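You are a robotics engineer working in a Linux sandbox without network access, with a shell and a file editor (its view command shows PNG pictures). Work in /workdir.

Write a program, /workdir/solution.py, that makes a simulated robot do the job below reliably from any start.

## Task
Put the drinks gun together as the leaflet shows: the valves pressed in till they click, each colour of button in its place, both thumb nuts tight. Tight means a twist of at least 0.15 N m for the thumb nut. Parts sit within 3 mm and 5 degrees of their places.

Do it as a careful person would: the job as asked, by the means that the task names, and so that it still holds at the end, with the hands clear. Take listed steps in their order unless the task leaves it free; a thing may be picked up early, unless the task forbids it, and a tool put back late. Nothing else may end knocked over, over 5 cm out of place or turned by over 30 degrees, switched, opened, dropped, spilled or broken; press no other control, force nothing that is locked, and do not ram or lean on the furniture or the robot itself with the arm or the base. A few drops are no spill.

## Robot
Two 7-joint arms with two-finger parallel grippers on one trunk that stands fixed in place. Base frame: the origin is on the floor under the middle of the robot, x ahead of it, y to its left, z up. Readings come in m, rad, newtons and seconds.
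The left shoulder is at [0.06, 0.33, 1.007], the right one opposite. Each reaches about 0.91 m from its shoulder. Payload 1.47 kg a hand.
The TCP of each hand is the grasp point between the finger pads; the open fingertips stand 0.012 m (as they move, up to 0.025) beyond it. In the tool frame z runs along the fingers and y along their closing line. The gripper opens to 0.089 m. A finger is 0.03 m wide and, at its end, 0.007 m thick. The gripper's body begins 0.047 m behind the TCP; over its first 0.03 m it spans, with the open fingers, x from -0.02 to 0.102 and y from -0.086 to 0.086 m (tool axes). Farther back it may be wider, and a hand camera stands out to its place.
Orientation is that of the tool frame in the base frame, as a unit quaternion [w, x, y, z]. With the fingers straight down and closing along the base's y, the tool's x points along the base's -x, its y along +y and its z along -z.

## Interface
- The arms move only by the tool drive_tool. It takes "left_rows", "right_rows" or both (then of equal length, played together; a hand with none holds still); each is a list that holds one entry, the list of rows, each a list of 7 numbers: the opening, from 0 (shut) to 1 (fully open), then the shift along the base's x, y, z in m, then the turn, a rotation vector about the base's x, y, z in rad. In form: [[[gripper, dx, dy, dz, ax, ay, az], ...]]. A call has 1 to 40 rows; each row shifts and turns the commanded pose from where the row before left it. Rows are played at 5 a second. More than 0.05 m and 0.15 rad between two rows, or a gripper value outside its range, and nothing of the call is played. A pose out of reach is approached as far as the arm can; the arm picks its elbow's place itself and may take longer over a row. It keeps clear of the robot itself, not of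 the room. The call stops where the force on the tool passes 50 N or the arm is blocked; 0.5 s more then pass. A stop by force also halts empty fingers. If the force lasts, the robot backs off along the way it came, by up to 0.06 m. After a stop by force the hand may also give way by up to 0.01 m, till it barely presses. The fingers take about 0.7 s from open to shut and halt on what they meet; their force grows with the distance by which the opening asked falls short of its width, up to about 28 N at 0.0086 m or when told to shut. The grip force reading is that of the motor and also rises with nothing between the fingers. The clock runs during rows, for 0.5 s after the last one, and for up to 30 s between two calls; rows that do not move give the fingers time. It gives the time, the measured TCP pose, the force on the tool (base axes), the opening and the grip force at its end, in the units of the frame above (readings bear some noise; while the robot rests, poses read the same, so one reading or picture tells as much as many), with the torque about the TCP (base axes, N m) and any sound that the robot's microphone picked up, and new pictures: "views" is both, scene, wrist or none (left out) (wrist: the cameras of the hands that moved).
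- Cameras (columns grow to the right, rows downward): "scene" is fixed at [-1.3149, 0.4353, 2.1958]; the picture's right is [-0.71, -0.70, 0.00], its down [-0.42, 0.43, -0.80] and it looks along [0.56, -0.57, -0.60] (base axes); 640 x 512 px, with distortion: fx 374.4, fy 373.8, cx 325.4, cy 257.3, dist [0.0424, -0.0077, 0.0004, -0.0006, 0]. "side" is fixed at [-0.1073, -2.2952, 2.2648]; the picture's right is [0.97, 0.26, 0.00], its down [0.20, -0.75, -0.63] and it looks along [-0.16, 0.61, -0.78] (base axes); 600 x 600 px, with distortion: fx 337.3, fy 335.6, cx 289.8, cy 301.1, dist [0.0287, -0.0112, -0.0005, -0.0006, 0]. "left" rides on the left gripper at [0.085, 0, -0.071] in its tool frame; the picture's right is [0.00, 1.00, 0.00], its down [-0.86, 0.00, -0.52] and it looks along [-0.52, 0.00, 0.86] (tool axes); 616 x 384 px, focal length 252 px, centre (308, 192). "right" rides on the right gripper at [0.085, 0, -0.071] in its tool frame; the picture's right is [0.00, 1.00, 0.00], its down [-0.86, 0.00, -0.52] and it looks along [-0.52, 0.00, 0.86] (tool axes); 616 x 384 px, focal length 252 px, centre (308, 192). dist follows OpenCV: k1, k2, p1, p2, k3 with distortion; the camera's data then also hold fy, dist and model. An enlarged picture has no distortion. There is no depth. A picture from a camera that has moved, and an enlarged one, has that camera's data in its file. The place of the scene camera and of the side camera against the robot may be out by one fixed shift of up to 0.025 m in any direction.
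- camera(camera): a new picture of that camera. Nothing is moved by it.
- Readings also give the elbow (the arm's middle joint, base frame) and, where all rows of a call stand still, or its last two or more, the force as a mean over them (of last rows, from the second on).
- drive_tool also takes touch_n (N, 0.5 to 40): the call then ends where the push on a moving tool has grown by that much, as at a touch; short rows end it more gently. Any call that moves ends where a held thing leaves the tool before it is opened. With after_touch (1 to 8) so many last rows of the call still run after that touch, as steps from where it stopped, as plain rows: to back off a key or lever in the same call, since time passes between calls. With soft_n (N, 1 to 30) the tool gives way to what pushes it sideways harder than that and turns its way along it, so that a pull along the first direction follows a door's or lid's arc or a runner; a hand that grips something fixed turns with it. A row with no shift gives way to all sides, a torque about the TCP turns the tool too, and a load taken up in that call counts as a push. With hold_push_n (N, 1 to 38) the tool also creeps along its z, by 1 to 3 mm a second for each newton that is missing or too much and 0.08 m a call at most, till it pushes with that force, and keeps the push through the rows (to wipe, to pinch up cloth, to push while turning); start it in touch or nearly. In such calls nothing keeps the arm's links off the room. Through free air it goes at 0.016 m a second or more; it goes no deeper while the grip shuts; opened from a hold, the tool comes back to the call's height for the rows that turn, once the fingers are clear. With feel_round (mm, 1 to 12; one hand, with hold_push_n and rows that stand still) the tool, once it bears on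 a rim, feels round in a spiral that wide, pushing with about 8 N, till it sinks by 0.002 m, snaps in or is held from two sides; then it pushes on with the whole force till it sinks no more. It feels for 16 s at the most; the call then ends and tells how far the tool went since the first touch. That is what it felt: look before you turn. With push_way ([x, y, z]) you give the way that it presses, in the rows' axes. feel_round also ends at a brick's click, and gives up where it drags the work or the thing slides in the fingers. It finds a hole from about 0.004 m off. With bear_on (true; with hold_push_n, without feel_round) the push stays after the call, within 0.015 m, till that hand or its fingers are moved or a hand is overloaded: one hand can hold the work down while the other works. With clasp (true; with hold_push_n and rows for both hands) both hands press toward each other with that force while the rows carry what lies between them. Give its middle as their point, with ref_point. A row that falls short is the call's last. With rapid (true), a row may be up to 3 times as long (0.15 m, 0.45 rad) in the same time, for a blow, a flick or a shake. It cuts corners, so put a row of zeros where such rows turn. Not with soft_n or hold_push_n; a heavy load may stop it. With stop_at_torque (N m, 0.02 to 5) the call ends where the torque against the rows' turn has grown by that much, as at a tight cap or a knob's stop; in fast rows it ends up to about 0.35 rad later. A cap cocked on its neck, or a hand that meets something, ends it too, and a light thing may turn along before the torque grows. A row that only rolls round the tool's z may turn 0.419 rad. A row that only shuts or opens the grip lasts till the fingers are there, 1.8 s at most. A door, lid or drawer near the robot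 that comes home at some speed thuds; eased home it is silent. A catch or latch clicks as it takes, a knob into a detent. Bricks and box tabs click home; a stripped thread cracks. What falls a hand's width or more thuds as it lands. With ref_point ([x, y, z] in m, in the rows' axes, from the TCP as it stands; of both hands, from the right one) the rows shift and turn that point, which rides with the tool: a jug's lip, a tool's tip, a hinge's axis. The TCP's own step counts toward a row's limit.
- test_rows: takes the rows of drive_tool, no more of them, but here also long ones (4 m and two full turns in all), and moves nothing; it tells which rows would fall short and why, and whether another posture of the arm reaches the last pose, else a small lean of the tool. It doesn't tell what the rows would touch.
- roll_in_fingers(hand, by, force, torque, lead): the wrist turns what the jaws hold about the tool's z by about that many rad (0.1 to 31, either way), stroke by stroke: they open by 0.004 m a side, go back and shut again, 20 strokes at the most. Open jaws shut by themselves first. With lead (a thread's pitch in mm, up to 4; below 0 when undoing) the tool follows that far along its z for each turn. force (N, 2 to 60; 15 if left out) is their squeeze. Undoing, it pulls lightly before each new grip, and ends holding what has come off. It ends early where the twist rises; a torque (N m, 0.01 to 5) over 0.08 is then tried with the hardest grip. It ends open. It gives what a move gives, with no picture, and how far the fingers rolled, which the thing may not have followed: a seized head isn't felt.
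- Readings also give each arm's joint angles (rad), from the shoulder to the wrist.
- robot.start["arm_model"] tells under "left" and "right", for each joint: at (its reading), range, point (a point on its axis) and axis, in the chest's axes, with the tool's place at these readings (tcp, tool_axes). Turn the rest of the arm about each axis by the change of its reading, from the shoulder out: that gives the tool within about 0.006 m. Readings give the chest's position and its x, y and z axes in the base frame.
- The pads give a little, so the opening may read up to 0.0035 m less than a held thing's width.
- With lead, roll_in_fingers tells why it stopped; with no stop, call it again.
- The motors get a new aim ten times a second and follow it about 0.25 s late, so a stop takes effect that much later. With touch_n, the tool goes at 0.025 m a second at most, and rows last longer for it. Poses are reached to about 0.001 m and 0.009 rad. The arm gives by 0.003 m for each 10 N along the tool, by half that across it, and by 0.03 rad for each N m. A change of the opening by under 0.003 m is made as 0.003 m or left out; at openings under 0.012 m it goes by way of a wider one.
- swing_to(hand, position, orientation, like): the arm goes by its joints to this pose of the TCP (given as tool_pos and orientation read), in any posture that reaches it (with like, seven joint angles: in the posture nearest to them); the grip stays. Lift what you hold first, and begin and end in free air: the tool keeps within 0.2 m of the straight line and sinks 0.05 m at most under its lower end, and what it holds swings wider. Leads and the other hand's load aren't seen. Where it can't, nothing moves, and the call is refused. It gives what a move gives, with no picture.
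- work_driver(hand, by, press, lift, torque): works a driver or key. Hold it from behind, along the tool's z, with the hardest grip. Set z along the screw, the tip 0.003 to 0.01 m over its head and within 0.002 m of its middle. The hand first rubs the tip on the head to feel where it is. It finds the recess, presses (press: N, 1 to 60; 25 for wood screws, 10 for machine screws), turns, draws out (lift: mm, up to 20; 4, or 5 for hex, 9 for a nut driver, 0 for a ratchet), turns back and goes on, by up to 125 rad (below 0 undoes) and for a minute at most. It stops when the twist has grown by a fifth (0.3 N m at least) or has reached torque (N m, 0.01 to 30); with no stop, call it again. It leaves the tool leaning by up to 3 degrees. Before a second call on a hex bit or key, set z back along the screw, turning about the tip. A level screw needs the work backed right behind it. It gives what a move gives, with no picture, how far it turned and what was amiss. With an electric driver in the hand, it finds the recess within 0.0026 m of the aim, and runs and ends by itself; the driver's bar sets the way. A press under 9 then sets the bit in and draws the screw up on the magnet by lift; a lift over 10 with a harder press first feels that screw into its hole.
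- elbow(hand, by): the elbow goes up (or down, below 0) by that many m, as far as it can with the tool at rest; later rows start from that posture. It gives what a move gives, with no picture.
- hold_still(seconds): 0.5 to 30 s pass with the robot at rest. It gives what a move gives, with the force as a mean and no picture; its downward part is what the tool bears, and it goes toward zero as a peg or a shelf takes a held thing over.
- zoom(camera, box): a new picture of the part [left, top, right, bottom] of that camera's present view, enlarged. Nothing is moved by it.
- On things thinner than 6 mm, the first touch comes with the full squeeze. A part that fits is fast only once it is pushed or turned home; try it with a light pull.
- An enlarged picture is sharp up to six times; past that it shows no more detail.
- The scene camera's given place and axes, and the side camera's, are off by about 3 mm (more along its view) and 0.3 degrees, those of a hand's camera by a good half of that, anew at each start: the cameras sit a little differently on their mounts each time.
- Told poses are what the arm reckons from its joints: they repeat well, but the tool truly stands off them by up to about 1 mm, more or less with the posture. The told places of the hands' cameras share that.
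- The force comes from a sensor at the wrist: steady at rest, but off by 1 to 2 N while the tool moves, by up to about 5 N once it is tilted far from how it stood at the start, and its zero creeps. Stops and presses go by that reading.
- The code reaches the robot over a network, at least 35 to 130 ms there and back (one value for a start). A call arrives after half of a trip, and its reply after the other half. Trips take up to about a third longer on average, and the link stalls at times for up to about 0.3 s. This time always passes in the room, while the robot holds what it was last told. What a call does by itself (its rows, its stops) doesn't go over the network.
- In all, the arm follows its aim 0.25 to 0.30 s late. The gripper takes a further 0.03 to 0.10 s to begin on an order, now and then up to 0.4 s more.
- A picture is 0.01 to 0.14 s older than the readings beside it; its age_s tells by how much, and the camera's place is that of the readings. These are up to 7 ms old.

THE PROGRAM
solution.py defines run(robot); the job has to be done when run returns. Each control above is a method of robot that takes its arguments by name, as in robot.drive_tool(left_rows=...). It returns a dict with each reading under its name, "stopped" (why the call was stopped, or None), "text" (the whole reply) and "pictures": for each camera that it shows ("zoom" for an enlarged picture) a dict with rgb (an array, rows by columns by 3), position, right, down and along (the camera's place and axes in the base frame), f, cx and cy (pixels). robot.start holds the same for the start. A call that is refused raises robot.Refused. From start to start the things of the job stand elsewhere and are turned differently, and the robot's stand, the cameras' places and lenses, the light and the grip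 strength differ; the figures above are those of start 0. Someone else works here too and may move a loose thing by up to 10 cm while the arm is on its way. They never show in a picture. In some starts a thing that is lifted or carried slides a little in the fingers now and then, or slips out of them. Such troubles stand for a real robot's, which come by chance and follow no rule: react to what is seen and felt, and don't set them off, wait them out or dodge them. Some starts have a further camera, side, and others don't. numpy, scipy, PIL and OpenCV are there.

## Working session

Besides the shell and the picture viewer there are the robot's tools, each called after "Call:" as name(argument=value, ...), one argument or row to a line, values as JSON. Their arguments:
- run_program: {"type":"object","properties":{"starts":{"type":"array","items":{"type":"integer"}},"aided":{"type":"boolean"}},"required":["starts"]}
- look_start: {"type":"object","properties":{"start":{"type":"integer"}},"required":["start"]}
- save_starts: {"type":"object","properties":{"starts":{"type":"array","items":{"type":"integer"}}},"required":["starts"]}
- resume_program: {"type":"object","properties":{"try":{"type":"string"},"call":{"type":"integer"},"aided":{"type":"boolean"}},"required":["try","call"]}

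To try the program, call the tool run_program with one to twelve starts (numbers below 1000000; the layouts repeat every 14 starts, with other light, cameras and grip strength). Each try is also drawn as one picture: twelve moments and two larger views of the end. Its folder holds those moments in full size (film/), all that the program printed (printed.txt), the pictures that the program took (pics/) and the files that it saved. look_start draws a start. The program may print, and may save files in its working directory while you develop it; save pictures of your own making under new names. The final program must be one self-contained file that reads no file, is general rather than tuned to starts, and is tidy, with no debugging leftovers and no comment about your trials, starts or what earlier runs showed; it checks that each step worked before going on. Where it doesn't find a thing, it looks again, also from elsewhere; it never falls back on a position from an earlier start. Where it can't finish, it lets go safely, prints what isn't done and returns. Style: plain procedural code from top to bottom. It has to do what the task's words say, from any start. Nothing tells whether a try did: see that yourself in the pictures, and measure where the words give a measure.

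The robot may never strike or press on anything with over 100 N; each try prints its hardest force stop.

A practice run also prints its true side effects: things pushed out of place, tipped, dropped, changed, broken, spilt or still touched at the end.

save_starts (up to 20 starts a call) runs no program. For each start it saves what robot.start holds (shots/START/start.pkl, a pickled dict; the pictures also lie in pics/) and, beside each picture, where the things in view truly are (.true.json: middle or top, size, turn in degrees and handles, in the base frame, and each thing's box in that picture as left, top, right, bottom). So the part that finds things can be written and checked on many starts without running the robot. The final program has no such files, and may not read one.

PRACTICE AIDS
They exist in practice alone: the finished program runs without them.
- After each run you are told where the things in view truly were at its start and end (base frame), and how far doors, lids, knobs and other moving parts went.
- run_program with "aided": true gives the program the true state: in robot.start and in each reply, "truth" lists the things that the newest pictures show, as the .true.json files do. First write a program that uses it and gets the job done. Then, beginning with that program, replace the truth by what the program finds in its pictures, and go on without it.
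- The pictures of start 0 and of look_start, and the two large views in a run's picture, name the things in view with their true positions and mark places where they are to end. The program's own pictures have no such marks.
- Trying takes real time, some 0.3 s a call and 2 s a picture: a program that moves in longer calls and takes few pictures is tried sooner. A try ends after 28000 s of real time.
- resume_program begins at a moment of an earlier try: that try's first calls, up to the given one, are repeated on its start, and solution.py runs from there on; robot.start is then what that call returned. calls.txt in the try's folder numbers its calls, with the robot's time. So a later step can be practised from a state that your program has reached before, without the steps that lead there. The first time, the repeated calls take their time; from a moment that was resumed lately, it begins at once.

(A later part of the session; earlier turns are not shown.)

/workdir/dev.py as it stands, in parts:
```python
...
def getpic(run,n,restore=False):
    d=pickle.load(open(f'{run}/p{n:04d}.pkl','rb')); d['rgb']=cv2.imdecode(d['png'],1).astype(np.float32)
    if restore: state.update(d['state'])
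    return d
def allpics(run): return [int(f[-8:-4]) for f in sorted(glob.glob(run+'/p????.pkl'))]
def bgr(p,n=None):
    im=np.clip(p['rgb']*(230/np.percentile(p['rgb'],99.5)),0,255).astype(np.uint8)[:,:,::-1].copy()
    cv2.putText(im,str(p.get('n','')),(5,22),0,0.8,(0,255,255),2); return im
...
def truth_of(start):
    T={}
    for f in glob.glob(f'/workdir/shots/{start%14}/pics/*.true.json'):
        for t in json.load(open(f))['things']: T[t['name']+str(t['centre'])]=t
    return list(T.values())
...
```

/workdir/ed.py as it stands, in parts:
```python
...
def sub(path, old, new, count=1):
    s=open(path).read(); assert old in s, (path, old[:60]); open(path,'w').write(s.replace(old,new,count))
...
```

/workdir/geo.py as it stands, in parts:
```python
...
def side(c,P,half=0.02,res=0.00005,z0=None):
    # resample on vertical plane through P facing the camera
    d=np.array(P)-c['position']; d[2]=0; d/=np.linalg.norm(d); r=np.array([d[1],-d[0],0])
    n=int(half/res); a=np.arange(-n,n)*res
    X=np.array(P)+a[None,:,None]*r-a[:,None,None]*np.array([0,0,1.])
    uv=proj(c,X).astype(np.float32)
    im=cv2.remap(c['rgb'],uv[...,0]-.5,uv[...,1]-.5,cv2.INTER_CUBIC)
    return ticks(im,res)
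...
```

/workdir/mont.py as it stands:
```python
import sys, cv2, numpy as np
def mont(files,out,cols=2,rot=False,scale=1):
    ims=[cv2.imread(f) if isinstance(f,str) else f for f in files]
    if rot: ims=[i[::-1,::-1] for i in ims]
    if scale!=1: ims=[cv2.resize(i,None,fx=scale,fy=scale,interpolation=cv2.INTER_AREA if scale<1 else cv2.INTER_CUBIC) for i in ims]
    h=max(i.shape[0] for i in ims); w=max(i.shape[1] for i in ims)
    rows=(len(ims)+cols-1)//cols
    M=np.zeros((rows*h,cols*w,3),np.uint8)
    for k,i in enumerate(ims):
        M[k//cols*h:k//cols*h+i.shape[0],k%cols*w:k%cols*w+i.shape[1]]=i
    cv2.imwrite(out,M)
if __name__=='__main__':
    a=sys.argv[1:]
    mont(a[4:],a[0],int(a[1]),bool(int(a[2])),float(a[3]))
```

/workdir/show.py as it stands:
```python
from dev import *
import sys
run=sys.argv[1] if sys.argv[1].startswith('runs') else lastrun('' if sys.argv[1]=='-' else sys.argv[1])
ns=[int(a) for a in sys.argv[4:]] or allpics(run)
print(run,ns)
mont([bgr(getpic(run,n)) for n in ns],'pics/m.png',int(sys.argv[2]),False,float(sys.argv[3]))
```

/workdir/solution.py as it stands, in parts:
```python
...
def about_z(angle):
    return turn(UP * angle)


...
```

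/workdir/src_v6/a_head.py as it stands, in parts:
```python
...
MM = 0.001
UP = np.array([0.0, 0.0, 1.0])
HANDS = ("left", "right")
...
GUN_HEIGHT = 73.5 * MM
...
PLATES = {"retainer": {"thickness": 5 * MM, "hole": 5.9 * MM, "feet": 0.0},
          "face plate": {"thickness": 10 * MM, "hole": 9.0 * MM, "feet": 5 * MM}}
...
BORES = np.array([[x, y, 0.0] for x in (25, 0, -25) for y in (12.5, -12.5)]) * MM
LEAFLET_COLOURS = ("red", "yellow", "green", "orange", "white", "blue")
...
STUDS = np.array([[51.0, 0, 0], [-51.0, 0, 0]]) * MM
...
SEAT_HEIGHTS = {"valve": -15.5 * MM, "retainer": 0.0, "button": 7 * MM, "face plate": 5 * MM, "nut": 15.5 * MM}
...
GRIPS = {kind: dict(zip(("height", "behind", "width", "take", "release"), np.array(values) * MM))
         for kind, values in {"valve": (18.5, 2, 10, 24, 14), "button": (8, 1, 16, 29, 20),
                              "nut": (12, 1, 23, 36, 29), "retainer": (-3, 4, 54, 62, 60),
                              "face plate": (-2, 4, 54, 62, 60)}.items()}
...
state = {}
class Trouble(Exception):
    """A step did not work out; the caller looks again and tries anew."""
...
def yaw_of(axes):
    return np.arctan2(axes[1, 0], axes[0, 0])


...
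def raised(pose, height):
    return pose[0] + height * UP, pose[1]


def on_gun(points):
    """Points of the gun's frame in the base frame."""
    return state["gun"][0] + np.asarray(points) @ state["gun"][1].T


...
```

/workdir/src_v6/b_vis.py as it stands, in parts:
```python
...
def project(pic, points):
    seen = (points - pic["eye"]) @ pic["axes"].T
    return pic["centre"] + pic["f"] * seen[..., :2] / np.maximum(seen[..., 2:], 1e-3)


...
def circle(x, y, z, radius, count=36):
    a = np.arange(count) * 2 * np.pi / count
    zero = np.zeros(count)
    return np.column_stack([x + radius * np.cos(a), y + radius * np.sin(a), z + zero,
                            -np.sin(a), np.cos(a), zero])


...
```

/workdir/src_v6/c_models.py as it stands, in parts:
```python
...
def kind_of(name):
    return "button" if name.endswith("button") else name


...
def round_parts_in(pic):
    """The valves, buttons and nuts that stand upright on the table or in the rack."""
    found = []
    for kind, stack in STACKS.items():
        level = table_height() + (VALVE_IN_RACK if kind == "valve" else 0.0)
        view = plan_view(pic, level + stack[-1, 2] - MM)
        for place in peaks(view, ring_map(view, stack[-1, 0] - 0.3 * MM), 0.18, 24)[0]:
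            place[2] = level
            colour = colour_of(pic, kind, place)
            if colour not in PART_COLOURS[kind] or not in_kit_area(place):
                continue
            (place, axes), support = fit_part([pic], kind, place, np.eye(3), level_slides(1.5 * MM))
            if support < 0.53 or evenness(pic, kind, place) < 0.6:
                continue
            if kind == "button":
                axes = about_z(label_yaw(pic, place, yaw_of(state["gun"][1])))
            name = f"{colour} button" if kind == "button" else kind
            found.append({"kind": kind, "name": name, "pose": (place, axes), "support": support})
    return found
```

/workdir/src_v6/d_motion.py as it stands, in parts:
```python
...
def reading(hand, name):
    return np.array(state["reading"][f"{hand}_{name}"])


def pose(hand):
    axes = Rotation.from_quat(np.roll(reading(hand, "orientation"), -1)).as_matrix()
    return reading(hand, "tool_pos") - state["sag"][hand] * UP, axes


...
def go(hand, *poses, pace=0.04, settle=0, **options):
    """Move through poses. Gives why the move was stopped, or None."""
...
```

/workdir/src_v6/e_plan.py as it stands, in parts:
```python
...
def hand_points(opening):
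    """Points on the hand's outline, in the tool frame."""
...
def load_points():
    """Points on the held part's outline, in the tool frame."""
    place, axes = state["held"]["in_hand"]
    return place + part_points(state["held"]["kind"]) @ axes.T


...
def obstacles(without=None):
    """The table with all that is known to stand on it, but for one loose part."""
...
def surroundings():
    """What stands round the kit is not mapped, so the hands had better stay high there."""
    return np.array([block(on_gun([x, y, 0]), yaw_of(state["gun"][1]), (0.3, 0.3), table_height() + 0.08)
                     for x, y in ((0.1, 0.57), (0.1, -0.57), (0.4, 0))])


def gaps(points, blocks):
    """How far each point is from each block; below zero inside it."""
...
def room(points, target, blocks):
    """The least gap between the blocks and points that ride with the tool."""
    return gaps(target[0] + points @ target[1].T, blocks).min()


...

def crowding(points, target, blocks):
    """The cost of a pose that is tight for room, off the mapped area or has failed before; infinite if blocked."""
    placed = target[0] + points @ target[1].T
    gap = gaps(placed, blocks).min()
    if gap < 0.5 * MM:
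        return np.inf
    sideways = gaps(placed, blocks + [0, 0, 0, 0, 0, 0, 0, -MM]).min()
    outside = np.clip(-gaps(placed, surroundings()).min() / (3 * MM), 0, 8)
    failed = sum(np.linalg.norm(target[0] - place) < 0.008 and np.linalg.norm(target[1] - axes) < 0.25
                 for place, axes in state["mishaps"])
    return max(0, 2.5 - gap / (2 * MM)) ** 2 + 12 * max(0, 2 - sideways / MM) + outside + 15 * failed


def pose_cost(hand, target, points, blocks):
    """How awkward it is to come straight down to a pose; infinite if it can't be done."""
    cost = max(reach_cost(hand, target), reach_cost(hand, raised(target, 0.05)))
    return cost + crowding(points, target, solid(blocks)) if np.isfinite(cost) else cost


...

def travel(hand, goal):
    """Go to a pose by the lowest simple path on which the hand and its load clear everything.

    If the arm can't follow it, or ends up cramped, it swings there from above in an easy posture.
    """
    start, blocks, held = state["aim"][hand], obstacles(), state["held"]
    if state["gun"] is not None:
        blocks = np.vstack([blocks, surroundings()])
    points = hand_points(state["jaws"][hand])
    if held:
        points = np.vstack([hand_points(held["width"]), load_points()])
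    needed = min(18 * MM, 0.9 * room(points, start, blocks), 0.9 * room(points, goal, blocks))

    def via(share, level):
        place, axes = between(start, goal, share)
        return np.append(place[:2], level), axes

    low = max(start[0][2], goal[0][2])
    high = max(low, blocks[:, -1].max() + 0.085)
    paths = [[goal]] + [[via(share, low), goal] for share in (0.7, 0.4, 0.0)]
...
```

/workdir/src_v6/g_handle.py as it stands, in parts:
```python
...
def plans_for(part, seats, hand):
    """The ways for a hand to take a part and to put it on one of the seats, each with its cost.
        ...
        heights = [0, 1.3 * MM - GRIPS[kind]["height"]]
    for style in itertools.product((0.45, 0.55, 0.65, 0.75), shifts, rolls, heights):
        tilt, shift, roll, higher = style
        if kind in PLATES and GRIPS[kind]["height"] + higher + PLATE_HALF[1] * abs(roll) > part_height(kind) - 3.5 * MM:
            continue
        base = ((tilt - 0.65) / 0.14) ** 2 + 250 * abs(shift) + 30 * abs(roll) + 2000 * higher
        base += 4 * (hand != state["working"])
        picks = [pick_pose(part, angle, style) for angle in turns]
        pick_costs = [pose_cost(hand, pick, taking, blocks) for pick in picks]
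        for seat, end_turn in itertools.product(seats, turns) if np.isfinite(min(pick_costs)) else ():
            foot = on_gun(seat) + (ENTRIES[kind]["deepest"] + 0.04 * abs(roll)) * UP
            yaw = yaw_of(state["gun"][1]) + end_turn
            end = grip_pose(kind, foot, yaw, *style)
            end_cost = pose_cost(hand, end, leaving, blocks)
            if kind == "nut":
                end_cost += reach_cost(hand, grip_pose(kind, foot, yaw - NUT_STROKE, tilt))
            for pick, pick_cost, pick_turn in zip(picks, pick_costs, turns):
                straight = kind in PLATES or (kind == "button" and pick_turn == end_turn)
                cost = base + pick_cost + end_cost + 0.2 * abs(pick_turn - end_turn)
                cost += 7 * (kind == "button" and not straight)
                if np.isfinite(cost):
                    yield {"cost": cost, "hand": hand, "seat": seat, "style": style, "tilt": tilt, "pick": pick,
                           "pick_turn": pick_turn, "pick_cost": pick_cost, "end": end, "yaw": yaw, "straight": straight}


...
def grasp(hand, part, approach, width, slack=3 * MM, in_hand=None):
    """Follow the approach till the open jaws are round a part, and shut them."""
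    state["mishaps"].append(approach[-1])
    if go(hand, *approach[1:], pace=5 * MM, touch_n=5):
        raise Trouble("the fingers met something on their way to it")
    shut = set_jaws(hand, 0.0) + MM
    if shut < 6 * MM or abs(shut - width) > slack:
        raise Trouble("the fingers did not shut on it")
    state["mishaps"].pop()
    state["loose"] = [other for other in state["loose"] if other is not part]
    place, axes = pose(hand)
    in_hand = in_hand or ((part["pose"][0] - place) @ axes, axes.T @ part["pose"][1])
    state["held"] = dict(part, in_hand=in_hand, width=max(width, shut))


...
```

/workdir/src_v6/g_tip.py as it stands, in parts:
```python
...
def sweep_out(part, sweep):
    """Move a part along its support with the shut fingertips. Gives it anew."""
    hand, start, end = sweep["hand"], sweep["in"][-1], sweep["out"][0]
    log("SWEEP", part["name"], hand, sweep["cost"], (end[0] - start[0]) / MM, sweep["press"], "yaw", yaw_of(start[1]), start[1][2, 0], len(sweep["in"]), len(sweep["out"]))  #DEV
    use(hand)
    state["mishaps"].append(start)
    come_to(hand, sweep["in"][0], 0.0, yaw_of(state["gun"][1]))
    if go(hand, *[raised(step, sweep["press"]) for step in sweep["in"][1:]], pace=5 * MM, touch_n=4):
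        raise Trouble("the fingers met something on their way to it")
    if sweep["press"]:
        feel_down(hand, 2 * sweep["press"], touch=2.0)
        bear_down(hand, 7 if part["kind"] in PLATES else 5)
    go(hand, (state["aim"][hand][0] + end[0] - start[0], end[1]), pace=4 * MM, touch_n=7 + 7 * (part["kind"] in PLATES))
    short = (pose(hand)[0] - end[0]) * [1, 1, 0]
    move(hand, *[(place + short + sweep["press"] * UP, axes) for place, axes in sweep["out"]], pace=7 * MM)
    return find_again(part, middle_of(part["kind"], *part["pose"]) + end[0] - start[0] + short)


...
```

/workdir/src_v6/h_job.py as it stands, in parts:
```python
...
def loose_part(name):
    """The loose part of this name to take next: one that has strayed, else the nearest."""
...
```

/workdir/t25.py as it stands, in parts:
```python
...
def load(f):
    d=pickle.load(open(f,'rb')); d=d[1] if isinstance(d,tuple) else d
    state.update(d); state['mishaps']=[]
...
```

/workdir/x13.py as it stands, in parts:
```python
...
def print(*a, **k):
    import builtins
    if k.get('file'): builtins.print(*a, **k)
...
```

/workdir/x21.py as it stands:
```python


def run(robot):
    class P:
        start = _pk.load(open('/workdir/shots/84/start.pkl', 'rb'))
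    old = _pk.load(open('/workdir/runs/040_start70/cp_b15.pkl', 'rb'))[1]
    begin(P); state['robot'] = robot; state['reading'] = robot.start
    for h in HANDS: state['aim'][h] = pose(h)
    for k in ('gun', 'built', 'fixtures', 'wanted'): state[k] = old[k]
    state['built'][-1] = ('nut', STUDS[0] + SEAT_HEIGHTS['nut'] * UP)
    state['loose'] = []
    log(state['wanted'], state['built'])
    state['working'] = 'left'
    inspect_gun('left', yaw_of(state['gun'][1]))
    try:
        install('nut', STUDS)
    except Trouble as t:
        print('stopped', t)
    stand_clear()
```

View /workdir/runs/043_start84/film.png

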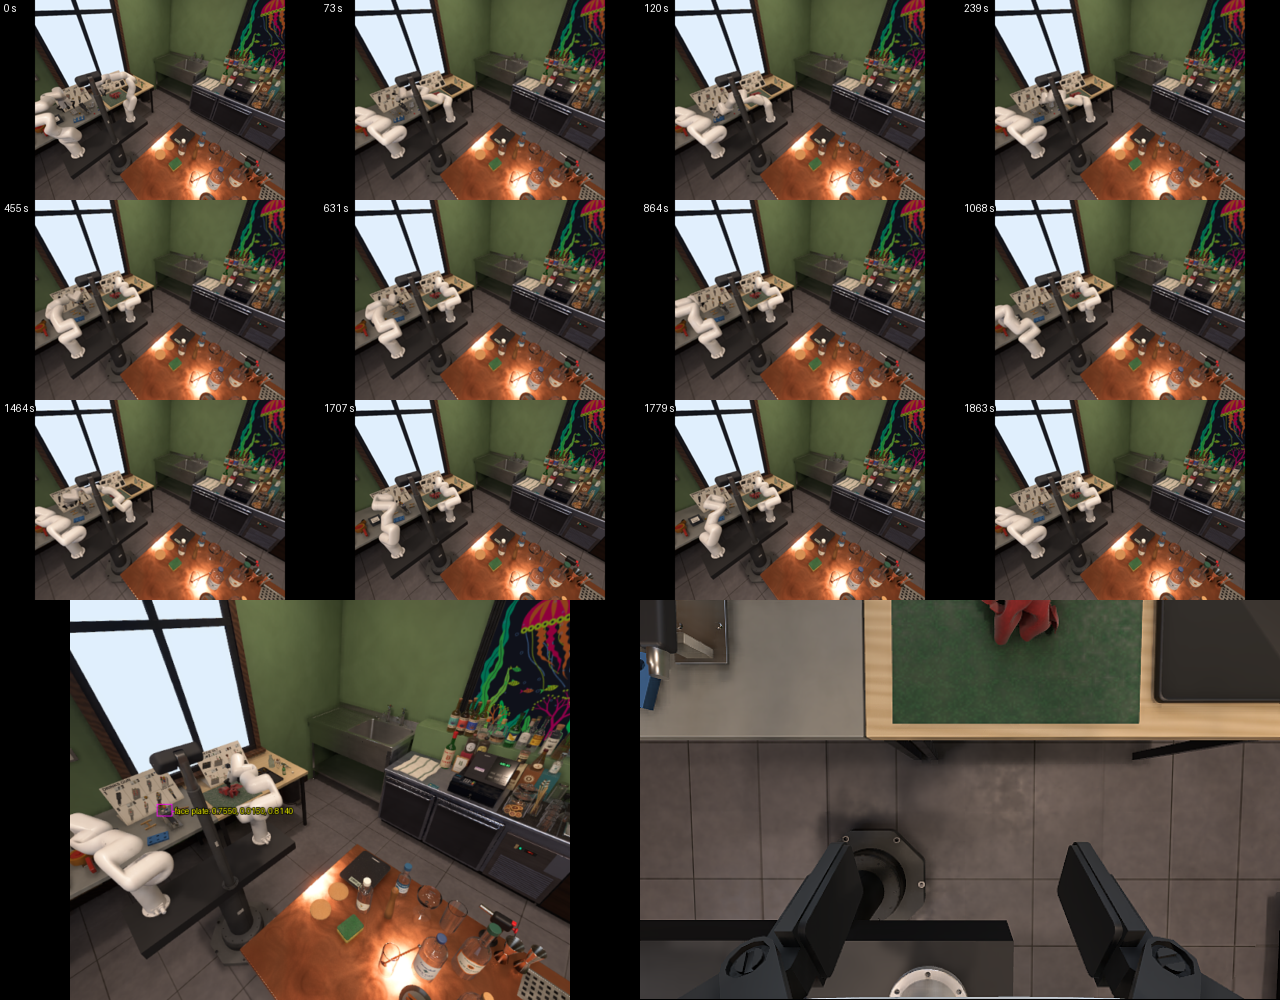

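```bash
cd /workdir && python3 show.py runs/043_start84 3 0.8 26 29 32 35 147 231 && sed -n '/^\[36\]/,/^\[41\]/p;/^\[59\]/,/^\[66\]/p;/^\[141\]/,/^\[150\]/p' runs/043_start84/log.txt | cut -c1-300
```

```text
runs/043_start84 [26, 29, 32, 35, 147, 231]
[141]   test ['every row is in reach', "{'every row is in reach': ''}"]
[141] REGRIP nut left 10.938 yaw 6.312 tilt 1.2 0.002 axis [ 0. -0. -1.] 2 0.023 0.036
[142]   test ['every row is in reach', "{'every row is in reach': ''}"]
[143]   drive l 13  t 1715.0 [694.5 263.5 815.5] F [-9.61, 0.62, 25.43] M [0.77, 0.02, 0.17] w 36.7 1.7 j [ 0.47  0.91 -0.3   2.13  0.24 -1.04  0.2 ] 
[144]   drive l 5  t 1716.6 [694.4 263.5 965. ] F [0.5, 0.7, 0.2] M [-0.02, 0.02, -0.08] w 36.4 0.1 j [ 0.55  0.45 -0.38  2.28  0.25 -0.76  0.04] 
[145]   swing l 0  t 1717.9 [693.2 262.9 965.3] F [0.6, 0.8, 0.2] M [-0.02, 0.05, -0.09] w 36.4 0.0 j [ 0.9   0.54 -0.85  2.3   0.   -0.7   0.42] 
[146]   drive l 7  t 1719.9 [693.6 262.5 798.7] F [0.47, 0.08, 0.25] M [-0.02, 0.05, -0.09] w 36.0 0.0 j [ 0.74  1.05 -0.64  2.14  0.15 -0.99  0.57] 
[147] measure nut [0.44 0.14 0.  ] [721.76 261.79 736.21] 0.563
[148]   drive l 2  t 1721.1 [694.  262.6 798.8] F [-0.4, -0.7, 0.3] M [-0.02, 0.05, -0.07] w 36.0 0.1 j [ 0.73  1.05 -0.64  2.14  0.15 -0.99  0.57] 
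[149]   drive l 9 {'touch_n': 5} t 1722.2 [693.8 262.5 796.7] F [0.2, -0.2, 1.0] M [0.02, 0.12, -0.06] w 36.0 0.0 j [ 0.73  1.05 -0.64  2.13  0.15 -0.99  0.57] stopped in row 3 (left hand): touch
[149] TROUBLE nut the fingers met something on their way to it
[150]   drive l 6  t 1723.9 [693.9 262.5 841.2] F [0.5, 0.8, 0.3] M [-0.02, 0.06, -0.1] w 36.4 0.1 j [ 0.76  0.91 -0.68  2.2   0.1  -0.94  0.54] 
```

View /workdir/pics/m.png

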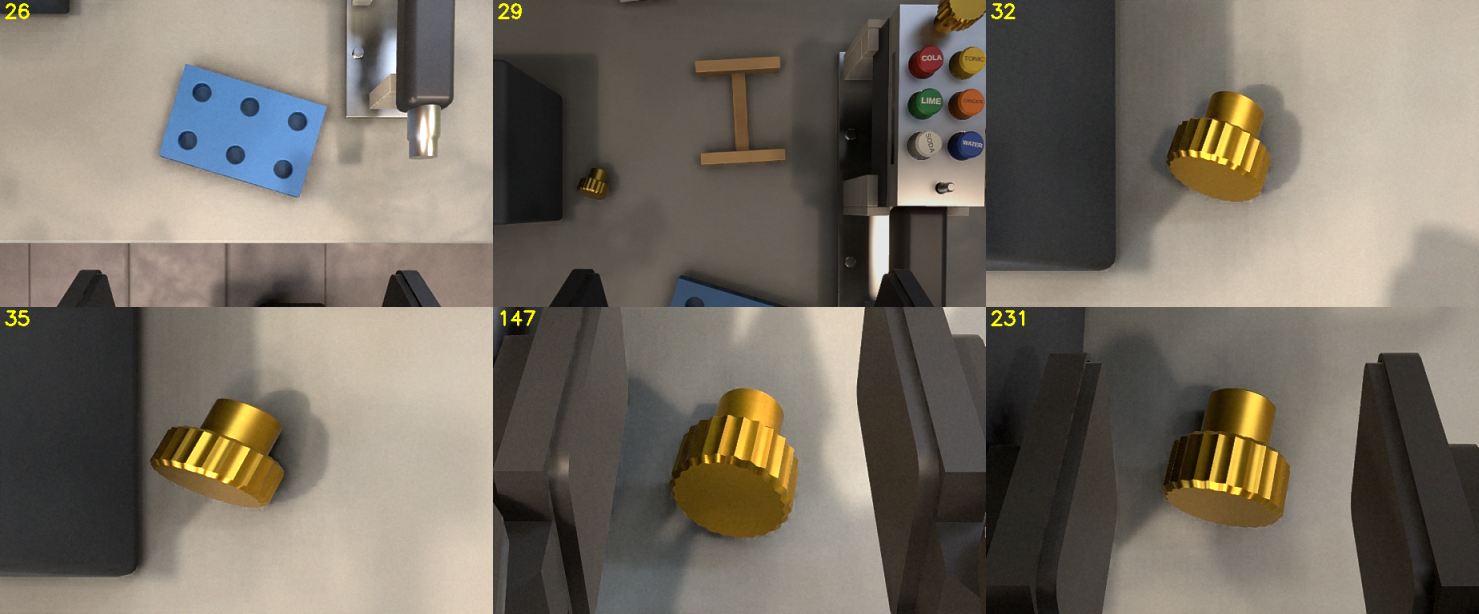

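```bash
cd /workdir && python3 - <<'E'
from ed import sub
sub('src/e_plan.py','''    outside = np.clip(-gaps(placed, surroundings()).min() / (3 * MM), 0, 8)
''','''    outside = np.clip(-gaps(placed, surroundings()).min() / (6 * MM), 0, 6) ** 2
''')
sub('src/e_plan.py','''def travel(hand, goal):
    """Go to a pose by the lowest simple path on which the hand and its load clear everything.

    If the arm can't follow it, or ends up cramped, it swings there from above in an easy posture.
    """
    start, blocks, held = state["aim"][hand], obstacles(), state["held"]
    if state["gun"] is not None:
        blocks = np.vstack([blocks, surroundings()])
    points = hand_points(state["jaws"][hand])
    if held:
        points = np.vstack([hand_points(held["width"]), load_points()])
''','''def creep(hand, *poses, touch=5, settle=0):
    """Move slowly where room is tight. A side of the kit where something is met counts as blocked from then on."""
    if go(hand, *poses, pace=5 * MM, settle=settle, touch_n=touch):
        points = hand_points(float(reading(hand, "opening")))
        met = [list(side) for side in surroundings() if room(points, pose(hand), side[None]) < 0]
        state["fixtures"].setdefault("met", []).extend(met)
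        raise Trouble("the fingers met something on their way to it")


def travel(hand, goal):
    """Go to a pose by the lowest simple path on which the hand and its load clear everything.

    If the arm can't follow it, or ends up cramped, it swings there from above in an easy posture.
    At the edge of the mapped area it comes down by feel.
    """
    start, blocks, held = state["aim"][hand], obstacles(), state["held"]
    points = np.vstack([hand_points(held["width"]), load_points()]) if held else hand_points(state["jaws"][hand])
    if state["gun"] is not None:
        if room(points, goal, surroundings()) < 8 * MM:
            travel(hand, raised(goal, 0.03))
            creep(hand, goal, settle=2)
            return
        blocks = np.vstack([blocks, surroundings()])
''')
sub('src/g_handle.py','''    if go(hand, *approach[1:], pace=5 * MM, touch_n=5):
        raise Trouble("the fingers met something on their way to it")
''','''    creep(hand, *approach[1:])
''')
sub('src/g_tip.py','''    if go(hand, *[raised(step, sweep["press"]) for step in sweep["in"][1:]], pace=5 * MM, touch_n=4):
        raise Trouble("the fingers met something on their way to it")
''','''    creep(hand, *[raised(step, sweep["press"]) for step in sweep["in"][1:]], touch=4)
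''')
E
awk 'length>120 && !/#DEV/' src/*.py; python3 build.py x21.py; cat dev.py; ls -d runs/04* runs/03[3-9]* | tr '\n' ' '; grep -n "def in_kit_area" -A6 src/*.py
```

```text
import glob, pickle, numpy as np, cv2
from mont import mont
for f in sorted(glob.glob('/workdir/src/*.py')): exec(compile(open(f).read(),f,'exec'),globals())
def draw(pic,model,col=(0,255,0),im=None,s=1):
    if im is None:
        im=np.clip(pic['rgb']*(220/np.percentile(pic['rgb'],99.5)),0,255).astype(np.uint8)[:,:,::-1].copy()
        if s!=1: im=cv2.resize(im,None,fx=s,fy=s,interpolation=cv2.INTER_CUBIC)
    for u,v in project(pic,model[:,:3]):
        cv2.circle(im,(int(((u+.5)*s-.5)*16),int(((v+.5)*s-.5)*16)),10,col,-1,cv2.LINE_AA,4)
    return im
state['told_mount']={'left':np.array([84.25,0.43,-70.88])*MM,'right':np.array([86.57,1.16,-70.34])*MM}
state['mount']=dict(state['told_mount']); state['sag']={'left':0.0,'right':0.0}; state['mishaps']=[]
def prep(raw,h,opening=0.0887):
    p=prepared(raw,h); p['opening']=opening; return p
def calib(d,h):
    state['mount'][h]=state['told_mount'][h]
    p=prep(d[h+'_fingers'],h)
    sh,_,v=fit_edges([(p,moved(finger_model(),p["tcp"],p["tool"]))],p['tcp'],[slide(a,0.006) for a in p['tool'].T],step=0.8*MM)
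    state['mount'][h]=state['told_mount'][h]-p['tool'].T@sh
    return v
E3=np.eye(3)
def log(*a): print(*[round(float(x), 3) if isinstance(x, (float, np.floating)) else x for x in a])
np.set_printoptions(precision=2, suppress=True, linewidth=200)
def lastrun(s=''):
    return sorted(glob.glob(f'/workdir/runs/*start{s}' if s!='' else '/workdir/runs/*'))[-1]
def getpic(run,n,restore=False):
    d=pickle.load(open(f'{run}/p{n:04d}.pkl','rb')); d['rgb']=cv2.imdecode(d['png'],1).astype(np.float32)
    if restore: state.update(d['state'])
    return d
def allpics(run): return [int(f[-8:-4]) for f in sorted(glob.glob(run+'/p????.pkl'))]
def bgr(p,n=None):
    im=np.clip(p['rgb']*(230/np.percentile(p['rgb'],99.5)),0,255).astype(np.uint8)[:,:,::-1].copy()
    cv2.putText(im,str(p.get('n','')),(5,22),0,0.8,(0,255,255),2); return im
import json
def truth_of(start):
    T={}
    for f in glob.glob(f'/workdir/shots/{start%14}/pics/*.true.json'):
        for t in json.load(open(f))['things']: T[t['name']+str(t['centre'])]=t
    return list(T.values())
def strays(run):
    import re
    out={}
    for l in open(run+'/log.txt'):
        m=re.match(r'\[(\d+)\] STRAY (.*) \[(.*)\] (\S+) (\S+)',l)
        if m: out.setdefault((m[2],m[3],float(m[4]),float(m[5])),[]).append(int(m[1]))
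    return [dict(name=k[0].replace('valve cartridge','valve').replace('thumb nut','nut'),kind='button' if 'button' in k[0] else 'nut' if 'nut' in k[0] else 'valve',c=np.array(eval(k[1])),tilt=k[2],yaw=k[3],pics=v) for k,v in out.items()]
def fixold():
    for k,v in state['fixtures'].items():
        state['fixtures'][k]=[b if len(b)==8 else b[:6]+[0.0]+b[6:] for b in v]
runs/033_start40 runs/033_start41 runs/033_start42 runs/033_start43 runs/033_start44 runs/033_start45 runs/033_start46 runs/033_start47 runs/033_start48 runs/033_start49 runs/033_start50 runs/033_start51 runs/034_start52 runs/034_start53 runs/034_start54 runs/034_start55 runs/034_start56 runs/034_start57 runs/034_start58 runs/034_start59 runs/034_start60 runs/034_start61 runs/034_start62 runs/034_start63 runs/035_start1 runs/035_start13 runs/035_start4 runs/035_start6 runs/037_start61 runs/038_start1 runs/039_start61 runs/040_start64 runs/040_start65 runs/040_start66 runs/040_start67 runs/040_start68 runs/040_start69 runs/040_start70 runs/040_start71 runs/040_start72 runs/040_start73 runs/040_start74 runs/040_start75 runs/041_start76 runs/041_start77 runs/041_start78 runs/041_start79 runs/041_start80 runs/041_start81 runs/041_start82 runs/041_start83 runs/041_start84 runs/041_start85 runs/041_start86 runs/041_start87 runs/043_start84 src/c_models.py:275:def in_kit_area(place, margin=0.0):
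src/c_models.py-276-    x, y, _ = (place - state["gun"][0]) @ state["gun"][1]
src/c_models.py-277-    return -0.31 < x < 0.11 + margin and abs(y) < 0.33 + margin
src/c_models.py-278-
src/c_models.py-279-
src/c_models.py-280-def racks_in(pic):
src/c_models.py-281-    """The blue valve rack, as a block, if all of it shows."""
```

Call:
resume_program(
  try="041_start84",
  call=1140,
)

```text
start 84: the program ran to its end; ended at 1825 s after 166 calls; force stops 0; side effects: none; picture: runs/044_start84/film.png
truly, at the start (base frame, m): red button middle [0.535, -0.042, 0.738], turned -108.0 degrees; yellow button middle [0.514, -0.13, 0.738], turned -64.0 degrees; green button middle [0.626, -0.137, 0.738], turned -82.0 degrees; orange button middle [0.672, -0.19, 0.738], turned -81.0 degrees; white button middle [0.63, -0.049, 0.738], turned -108.0 degrees; blue button middle [0.564, -0.119, 0.738], turned -62.0 degrees; retainer plate middle [0.774, 0.139, 0.744], turned -87.0 degrees; face plate middle [0.744, -0.095, 0.747], turned -112.0 degrees; valve cartridge middle [0.568, 0.19, 0.749], turned -107.0 degrees; valve cartridge middle [0.556, 0.15, 0.749], turned -107.0 degrees; valve cartridge middle [0.544, 0.11, 0.749], turned -107.0 degrees; valve cartridge middle [0.609, 0.178, 0.749], turned -107.0 degrees; valve cartridge middle [0.597, 0.138, 0.749], turned -107.0 degrees; valve cartridge middle [0.584, 0.098, 0.749], turned -107.0 degrees; thumb nut middle [0.68, 0.097, 0.741], turned -66.0 degrees; thumb nut middle [0.716, -0.183, 0.741], turned -116.0 degrees
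truly, at the end (base frame, m): red button middle [0.78, 0.027, 0.82], turned -86.0 degrees; yellow button middle [0.779, 0.002, 0.82], turned -95.0 degrees; green button middle [0.755, 0.028, 0.82], turned -93.0 degrees; orange button middle [0.754, 0.003, 0.819], turned -98.0 degrees; white button middle [0.729, 0.028, 0.819], turned -165.0 degrees; blue button middle [0.729, 0.003, 0.819], turned -101.0 degrees; retainer plate middle [0.754, 0.015, 0.806], turned -91.0 degrees; face plate middle [0.755, 0.015, 0.814], turned -91.0 degrees; thumb nut middle [0.704, 0.015, 0.83], turned 41.0 degrees; thumb nut middle [0.806, 0.014, 0.83], turned -163.0 degrees; shipping label middle [0.698, 0.355, 0.805], turned -90.0 degrees; valve rack middle [0.576, 0.144, 0.737], turned -107.0 degrees
```

```bash
cd /workdir && cp final_v2.py solution.py && grep -E "REGRIP|SWEEP|PLAN|TROUBLE|locate|limit|blocked|stroke |top " runs/044_start84/log.txt | cut -c1-250; python3 - <<'E'
from dev import *
KIT=('button','valve','nut','plate','gun','stand','rest')
for s in range(14):
    T=truth_of(s)
    g=np.array([0.524,0.5445,0]) if s==13 else np.array([0.755,0.015,0]); R=about_z(np.pi/4 if s==13 else 0)
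    out=[]
    for t in T:
        if any(k in t['name'] for k in KIT): continue
        c=(np.array(t['centre'])-g)@R
        if abs(c[1])<0.6 and -0.4<c[0]<0.4 and c[2]>0.7: out.append(f"{t['name']}{np.round(c*1000).astype(int)}s{np.round(np.array(t['size'])*1000).astype(int)}y{t.get('yaw')}")
    print(s,*out)
E
```

```text
[35] locate nut [709.75 263.18 735.48] [711.24 263.69 738.33] [-0.92  0.16  0.36] 0.566 gap -1.794 False
[37] REGRIP nut left 24.841 yaw 4.849 tilt 0.0 0.0 axis [-0.29  0.89 -0.36] 2 0.027 0.04
[58] locate nut [694.73 214.35 740.12] [693.64 214.25 739.37] [-0.9   0.23  0.36] 0.614 gap -0.777 False
[59] REGRIP nut left 1.029 yaw 6.036 tilt 0.95 -0.252 axis [-0.25 -0.   -0.97] 2 0.023 0.036
[80] locate nut [669.7  214.94 741.73] [669.31 214.92 739.92] [-0. -0.  1.] 0.613 gap -0.583 False
[81] PLAN nut left cost 0.259 0.025 (0.65, 0, 0, 0) yaws 0.0 -0.004
[107] stroke 0.22 False -0.801
[113] top True [0.25 0.24 0.95]
[120] stroke 0.22 True -0.411
[125] stroke 0.22 True -0.021
[130] stroke 0.22 False -0.786
[136] top True [ 0.05  0.54 -0.05]
[143] stroke 0.22 True -0.069
[148] stroke 0.22 True -0.126
[153] stroke 0.22 True -0.043
[159] top True [0.05 0.54 0.05]
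0
1
2
3
4
5
6
7
8
9
10
11
12
13
```

```bash
cd /workdir && python3 - <<'E'
from dev import *
import collections
names=collections.defaultdict(set)
for s in range(14):
    for t in truth_of(s): names[t['name']].add(s)
print({k:len(v) for k,v in names.items()})
E
python3 - <<'E'
from dev import *
import re
# montage of the first wide picture of each layout
ims=[]
runs={}
for r in sorted(glob.glob('runs/033_*')+glob.glob('runs/040_*')+glob.glob('runs/035_*')):
    s=int(r.split('start')[1]); runs[s%14]=r
print(runs)
for k in sorted(runs):
    r=runs[k]
    for n in allpics(r)[:4]:
        p=getpic(r,n)
        if p['f']<300:
            im=bgr(p); cv2.putText(im,f'L{k}',(540,22),0,0.8,(0,255,255),2); ims.append(cv2.resize(im,(462,288))); break
while len(ims)%4: ims.append(np.zeros_like(ims[0]))
cv2.imwrite('pics/m.png',np.vstack([np.hstack(ims[i:i+4]) for i in range(0,len(ims),4)]))
E
```

```text
{'red button': 14, 'yellow button': 14, 'green button': 14, 'orange button': 14, 'white button': 14, 'blue button': 14, 'retainer plate': 14, 'face plate': 14, 'valve cartridge': 14, 'thumb nut': 14}
{12: 'runs/040_start68', 13: 'runs/040_start69', 0: 'runs/040_start70', 1: 'runs/040_start71', 2: 'runs/040_start72', 3: 'runs/040_start73', 4: 'runs/040_start74', 5: 'runs/040_start75', 6: 'runs/035_start6', 7: 'runs/033_start49', 8: 'runs/040_start64', 9: 'runs/040_start65', 10: 'runs/040_start66', 11: 'runs/040_start67'}
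```

View /workdir/pics/m.png

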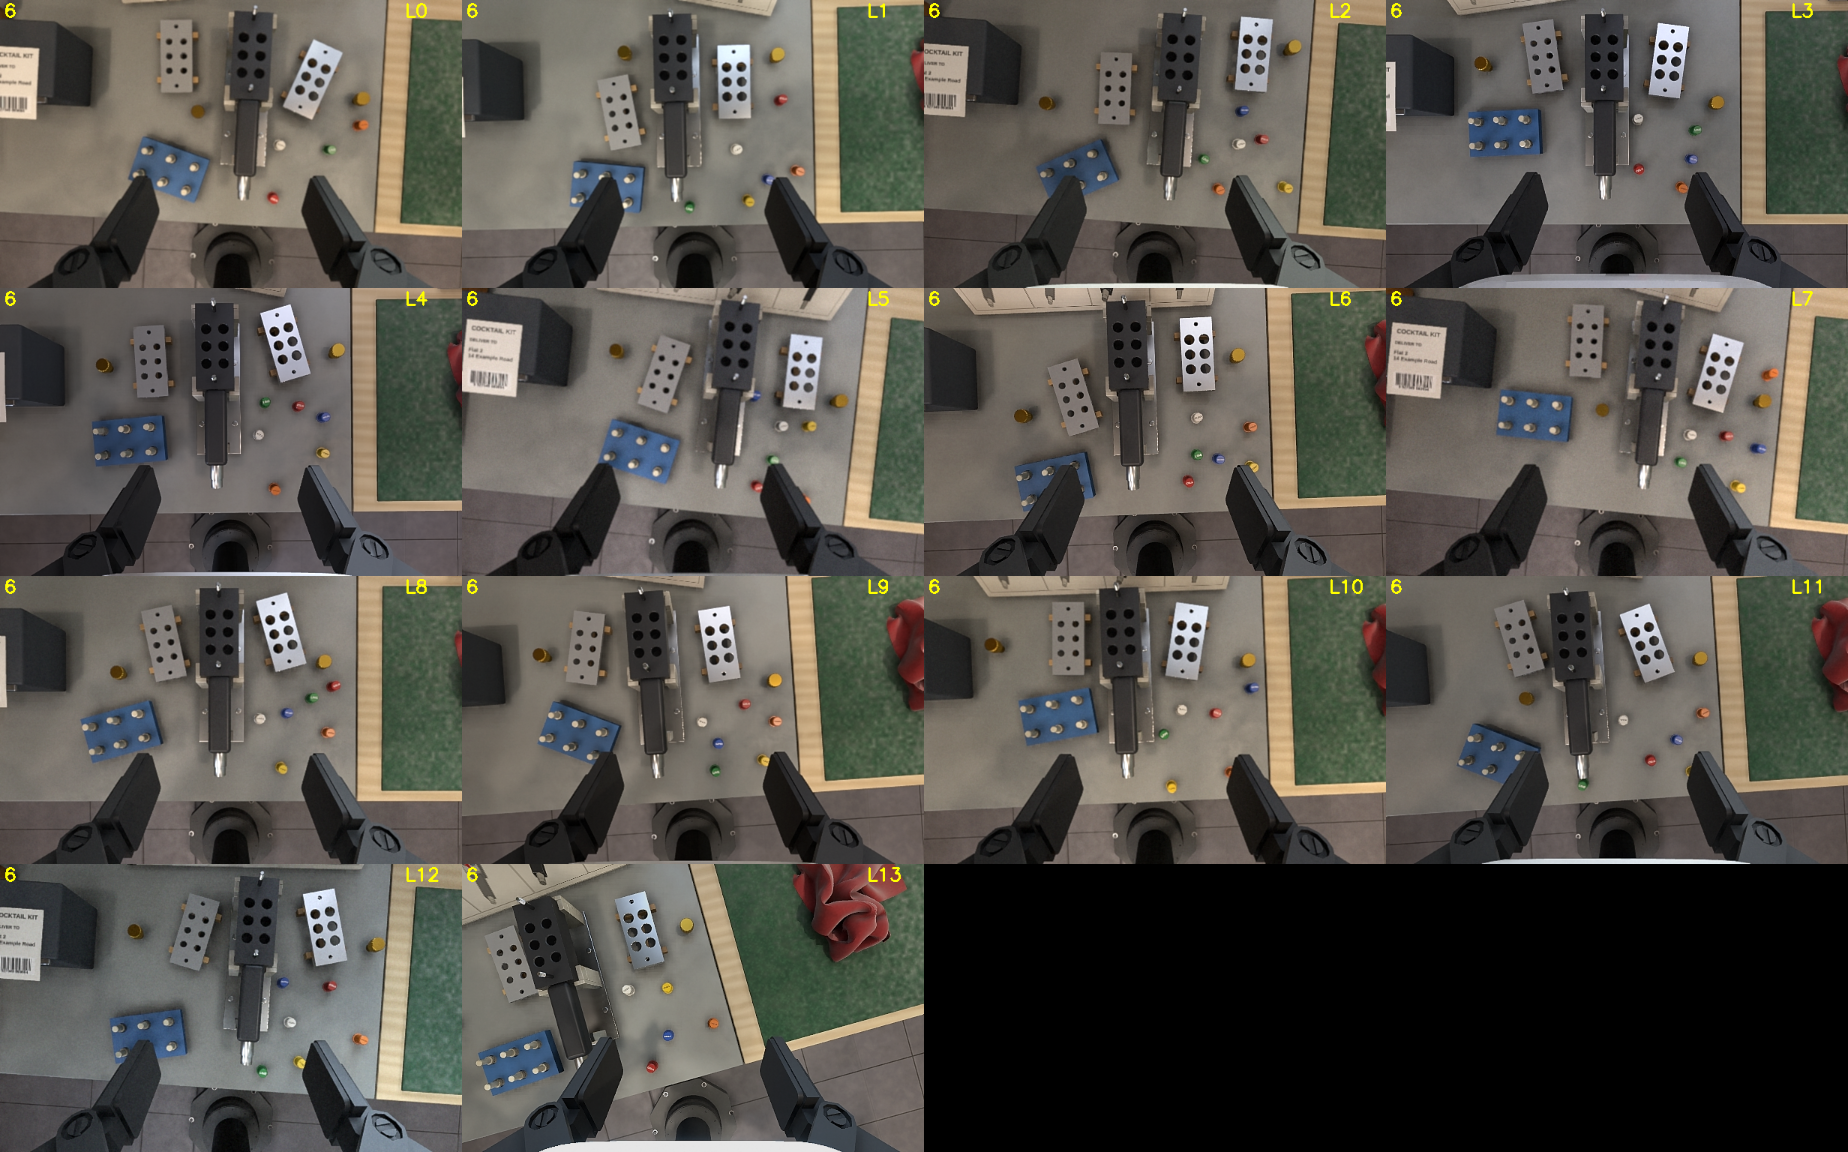

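```bash
cd /workdir && python3 - <<'E'
from dev import *
ims=[]
for r in ('runs/040_start75','runs/033_start49'):
    ns=allpics(r)
    getpic(r,ns[8],True)
    for n in ns[:4]:
        p=getpic(r,n)
        if p['f']<300: break
    im=np.clip((p['rgb']/np.percentile(p['rgb'],99.5))**0.5*255,0,255).astype(np.uint8)[:,:,::-1].copy()
    s=4; im=cv2.resize(im,None,fx=s,fy=s,interpolation=cv2.INTER_CUBIC)
    for h,col in ((0,(0,255,0)),(0.06,(255,255,0)),(0.08,(0,255,255)),(0.1,(0,0,255))):
        for y in (0.28,):
            uv=project(p,on_gun([[x,y,-GUN_HEIGHT+h] for x in np.arange(-0.08,0.09,0.02)]))
            for u,v in uv: cv2.circle(im,(int((u+.5)*s),int((v+.5)*s)),2,col,-1)
    ims.append(im[:700,:800])
cv2.imwrite('pics/m.png',np.hstack(ims))
E
```

```text
(no output)
```

View /workdir/pics/m.png

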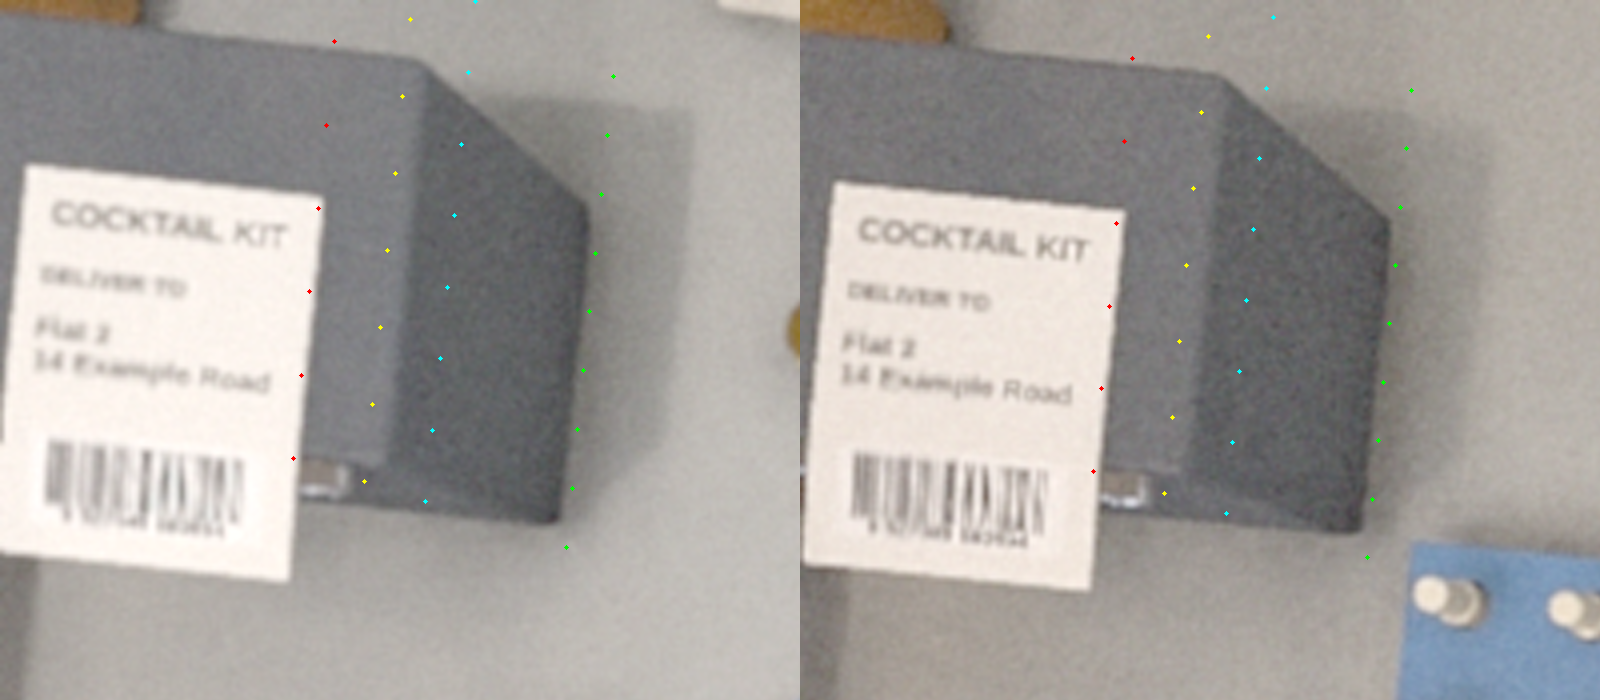

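```bash
cd /workdir && cat > t33.py <<'E'
import sys
import dev
from dev import *
new=dev.crowding
src=open('src_v6/e_plan.py').read()
i=src.index('def crowding'); j=src.index('def pose_cost')
exec(src[i:j].replace('def crowding','def crowding_old'),dev.__dict__)
old=dev.crowding_old
runs={12: 'runs/040_start68', 13: 'runs/040_start69', 0: 'runs/040_start70', 1: 'runs/040_start71', 2: 'runs/040_start72', 3: 'runs/040_start73', 4: 'runs/040_start74', 5: 'runs/040_start75', 6: 'runs/035_start6', 7: 'runs/033_start49', 8: 'runs/040_start64', 9: 'runs/040_start65', 10: 'runs/040_start66', 11: 'runs/040_start67'}
steps = [("valve", [bore]) for bore in BORES] + [("retainer", [np.zeros(3)])]
steps += [(f"{colour} button", [bore]) for colour, bore in zip(LEAFLET_COLOURS, BORES)]
steps += [("face plate", [np.zeros(3)]), ("nut", STUDS), ("nut", STUDS)]
for L in range(int(sys.argv[1]),14,2):
    least=1
    for k,(name,places) in enumerate(steps):
        try: state.update(pickle.load(open(f'{runs[L]}/cp_b{k}.pkl','rb'))[1])
        except FileNotFoundError: continue
        kind=kind_of(name)
        seats=[p+SEAT_HEIGHTS[kind]*UP for p in places]
        seats=[s for s in seats if not any(np.allclose(s,t) for _,t in state['built'])]
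        try: part=loose_part(name)
        except Trouble: continue
        res=[]
        for f in (old,new):
            dev.crowding=f
            res.append(min((p for h in HANDS for p in plans_for(part,seats,h)),key=lambda p:p['cost'],default=None))
        a,b=res
        if a is None or b is None:
            print(L,name,'none',a is None,b is None); continue
        pts=hand_points(GRIPS[kind]['take'])
        r=room(pts,raised(b['pick'],0.075 if kind in PLATES else 0.04),surroundings()); least=min(least,r)
        if a['hand']!=b['hand'] or a['style']!=b['style'] or a['pick_turn']!=b['pick_turn'] or a['yaw']!=b['yaw'] or r<0.008 or (a['pick_cost']>14)!=(b['pick_cost']>14):
            print(L,name,*[f"{p['hand']} c{p['cost']:.1f} pc{p['pick_cost']:.1f} {p['style']} y{yaw_of(p['pick'][1]):.2f} {p['yaw']:.2f} s{p['straight']} in{room(pts,p['pick'],surroundings())/MM:.0f} |" for p in res],f'{r/MM:.0f}')
    print('layout',L,'least room over the pick',round(least/MM))
E
OMP_NUM_THREADS=1 python3 t33.py 0 > /tmp/a.txt 2>&1 & OMP_NUM_THREADS=1 python3 t33.py 1 > /tmp/b.txt 2>&1; wait; cat /tmp/a.txt /tmp/b.txt
```

```text
layout 0 least room over the pick 17
layout 2 least room over the pick 15
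4 nut right c0.6 pc0.1 (0.65, 0, 0, 0) y-0.26 0.79 sFalse in3 | right c0.5 pc0.1 (0.65, 0, 0, 0) y0.00 0.79 sFalse in-2 | 11
layout 4 least room over the pick 11
layout 6 least room over the pick 1000
8 valve left c0.1 pc0.0 (0.65, 0, 0, 0) y0.00 -0.52 sFalse in6 | left c0.1 pc0.1 (0.65, 0, 0, 0) y-0.26 -0.52 sFalse in-2 | 18
8 retainer none True True
layout 8 least room over the pick 18
10 nut left c1.0 pc0.6 (0.65, 0, 0, 0) y0.79 0.00 sFalse in4 | left c1.0 pc0.6 (0.65, 0, 0, 0) y0.79 0.00 sFalse in4 | 8
layout 10 least room over the pick 8
12 orange button right c6.4 pc3.9 (0.75, 0, 0, 0) y0.50 0.79 sTrue in-12 | right c6.3 pc3.8 (0.75, 0, 0, 0) y0.50 0.79 sTrue in-12 | 4
12 nut right c0.9 pc0.4 (0.65, 0, 0, 0) y-0.52 0.79 sFalse in6 | right c0.8 pc0.3 (0.65, 0, 0, 0) y-0.26 0.79 sFalse in-3 | 14
layout 12 least room over the pick 4
layout 1 least room over the pick 29
layout 3 least room over the pick 18
5 blue button none True True
layout 5 least room over the pick 19
7 valve right c0.1 pc0.0 (0.65, 0, 0, 0) y0.79 0.27 sFalse in1 | right c0.1 pc0.0 (0.65, 0, 0, 0) y0.79 0.27 sFalse in1 | 3
7 valve right c0.8 pc0.0 (0.75, 0, 0, 0) y0.79 0.79 sFalse in3 | right c0.8 pc0.0 (0.75, 0, 0, 0) y0.79 0.79 sFalse in3 | 5
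7 orange button right c13.6 pc7.1 (0.75, 0, 0, 0) y0.64 0.79 sTrue in-21 | right c13.8 pc0.1 (0.75, 0, 0, 0) y-0.14 0.79 sFalse in1 | 8
layout 7 least room over the pick 3
layout 9 least room over the pick 18
layout 11 least room over the pick 17
13 nut left c2.1 pc1.4 (0.65, 0, 0, 0) y2.36 1.04 sFalse in0 | left c2.1 pc1.4 (0.65, 0, 0, 0) y2.36 1.04 sFalse in0 | 0
layout 13 least room over the pick 0
```

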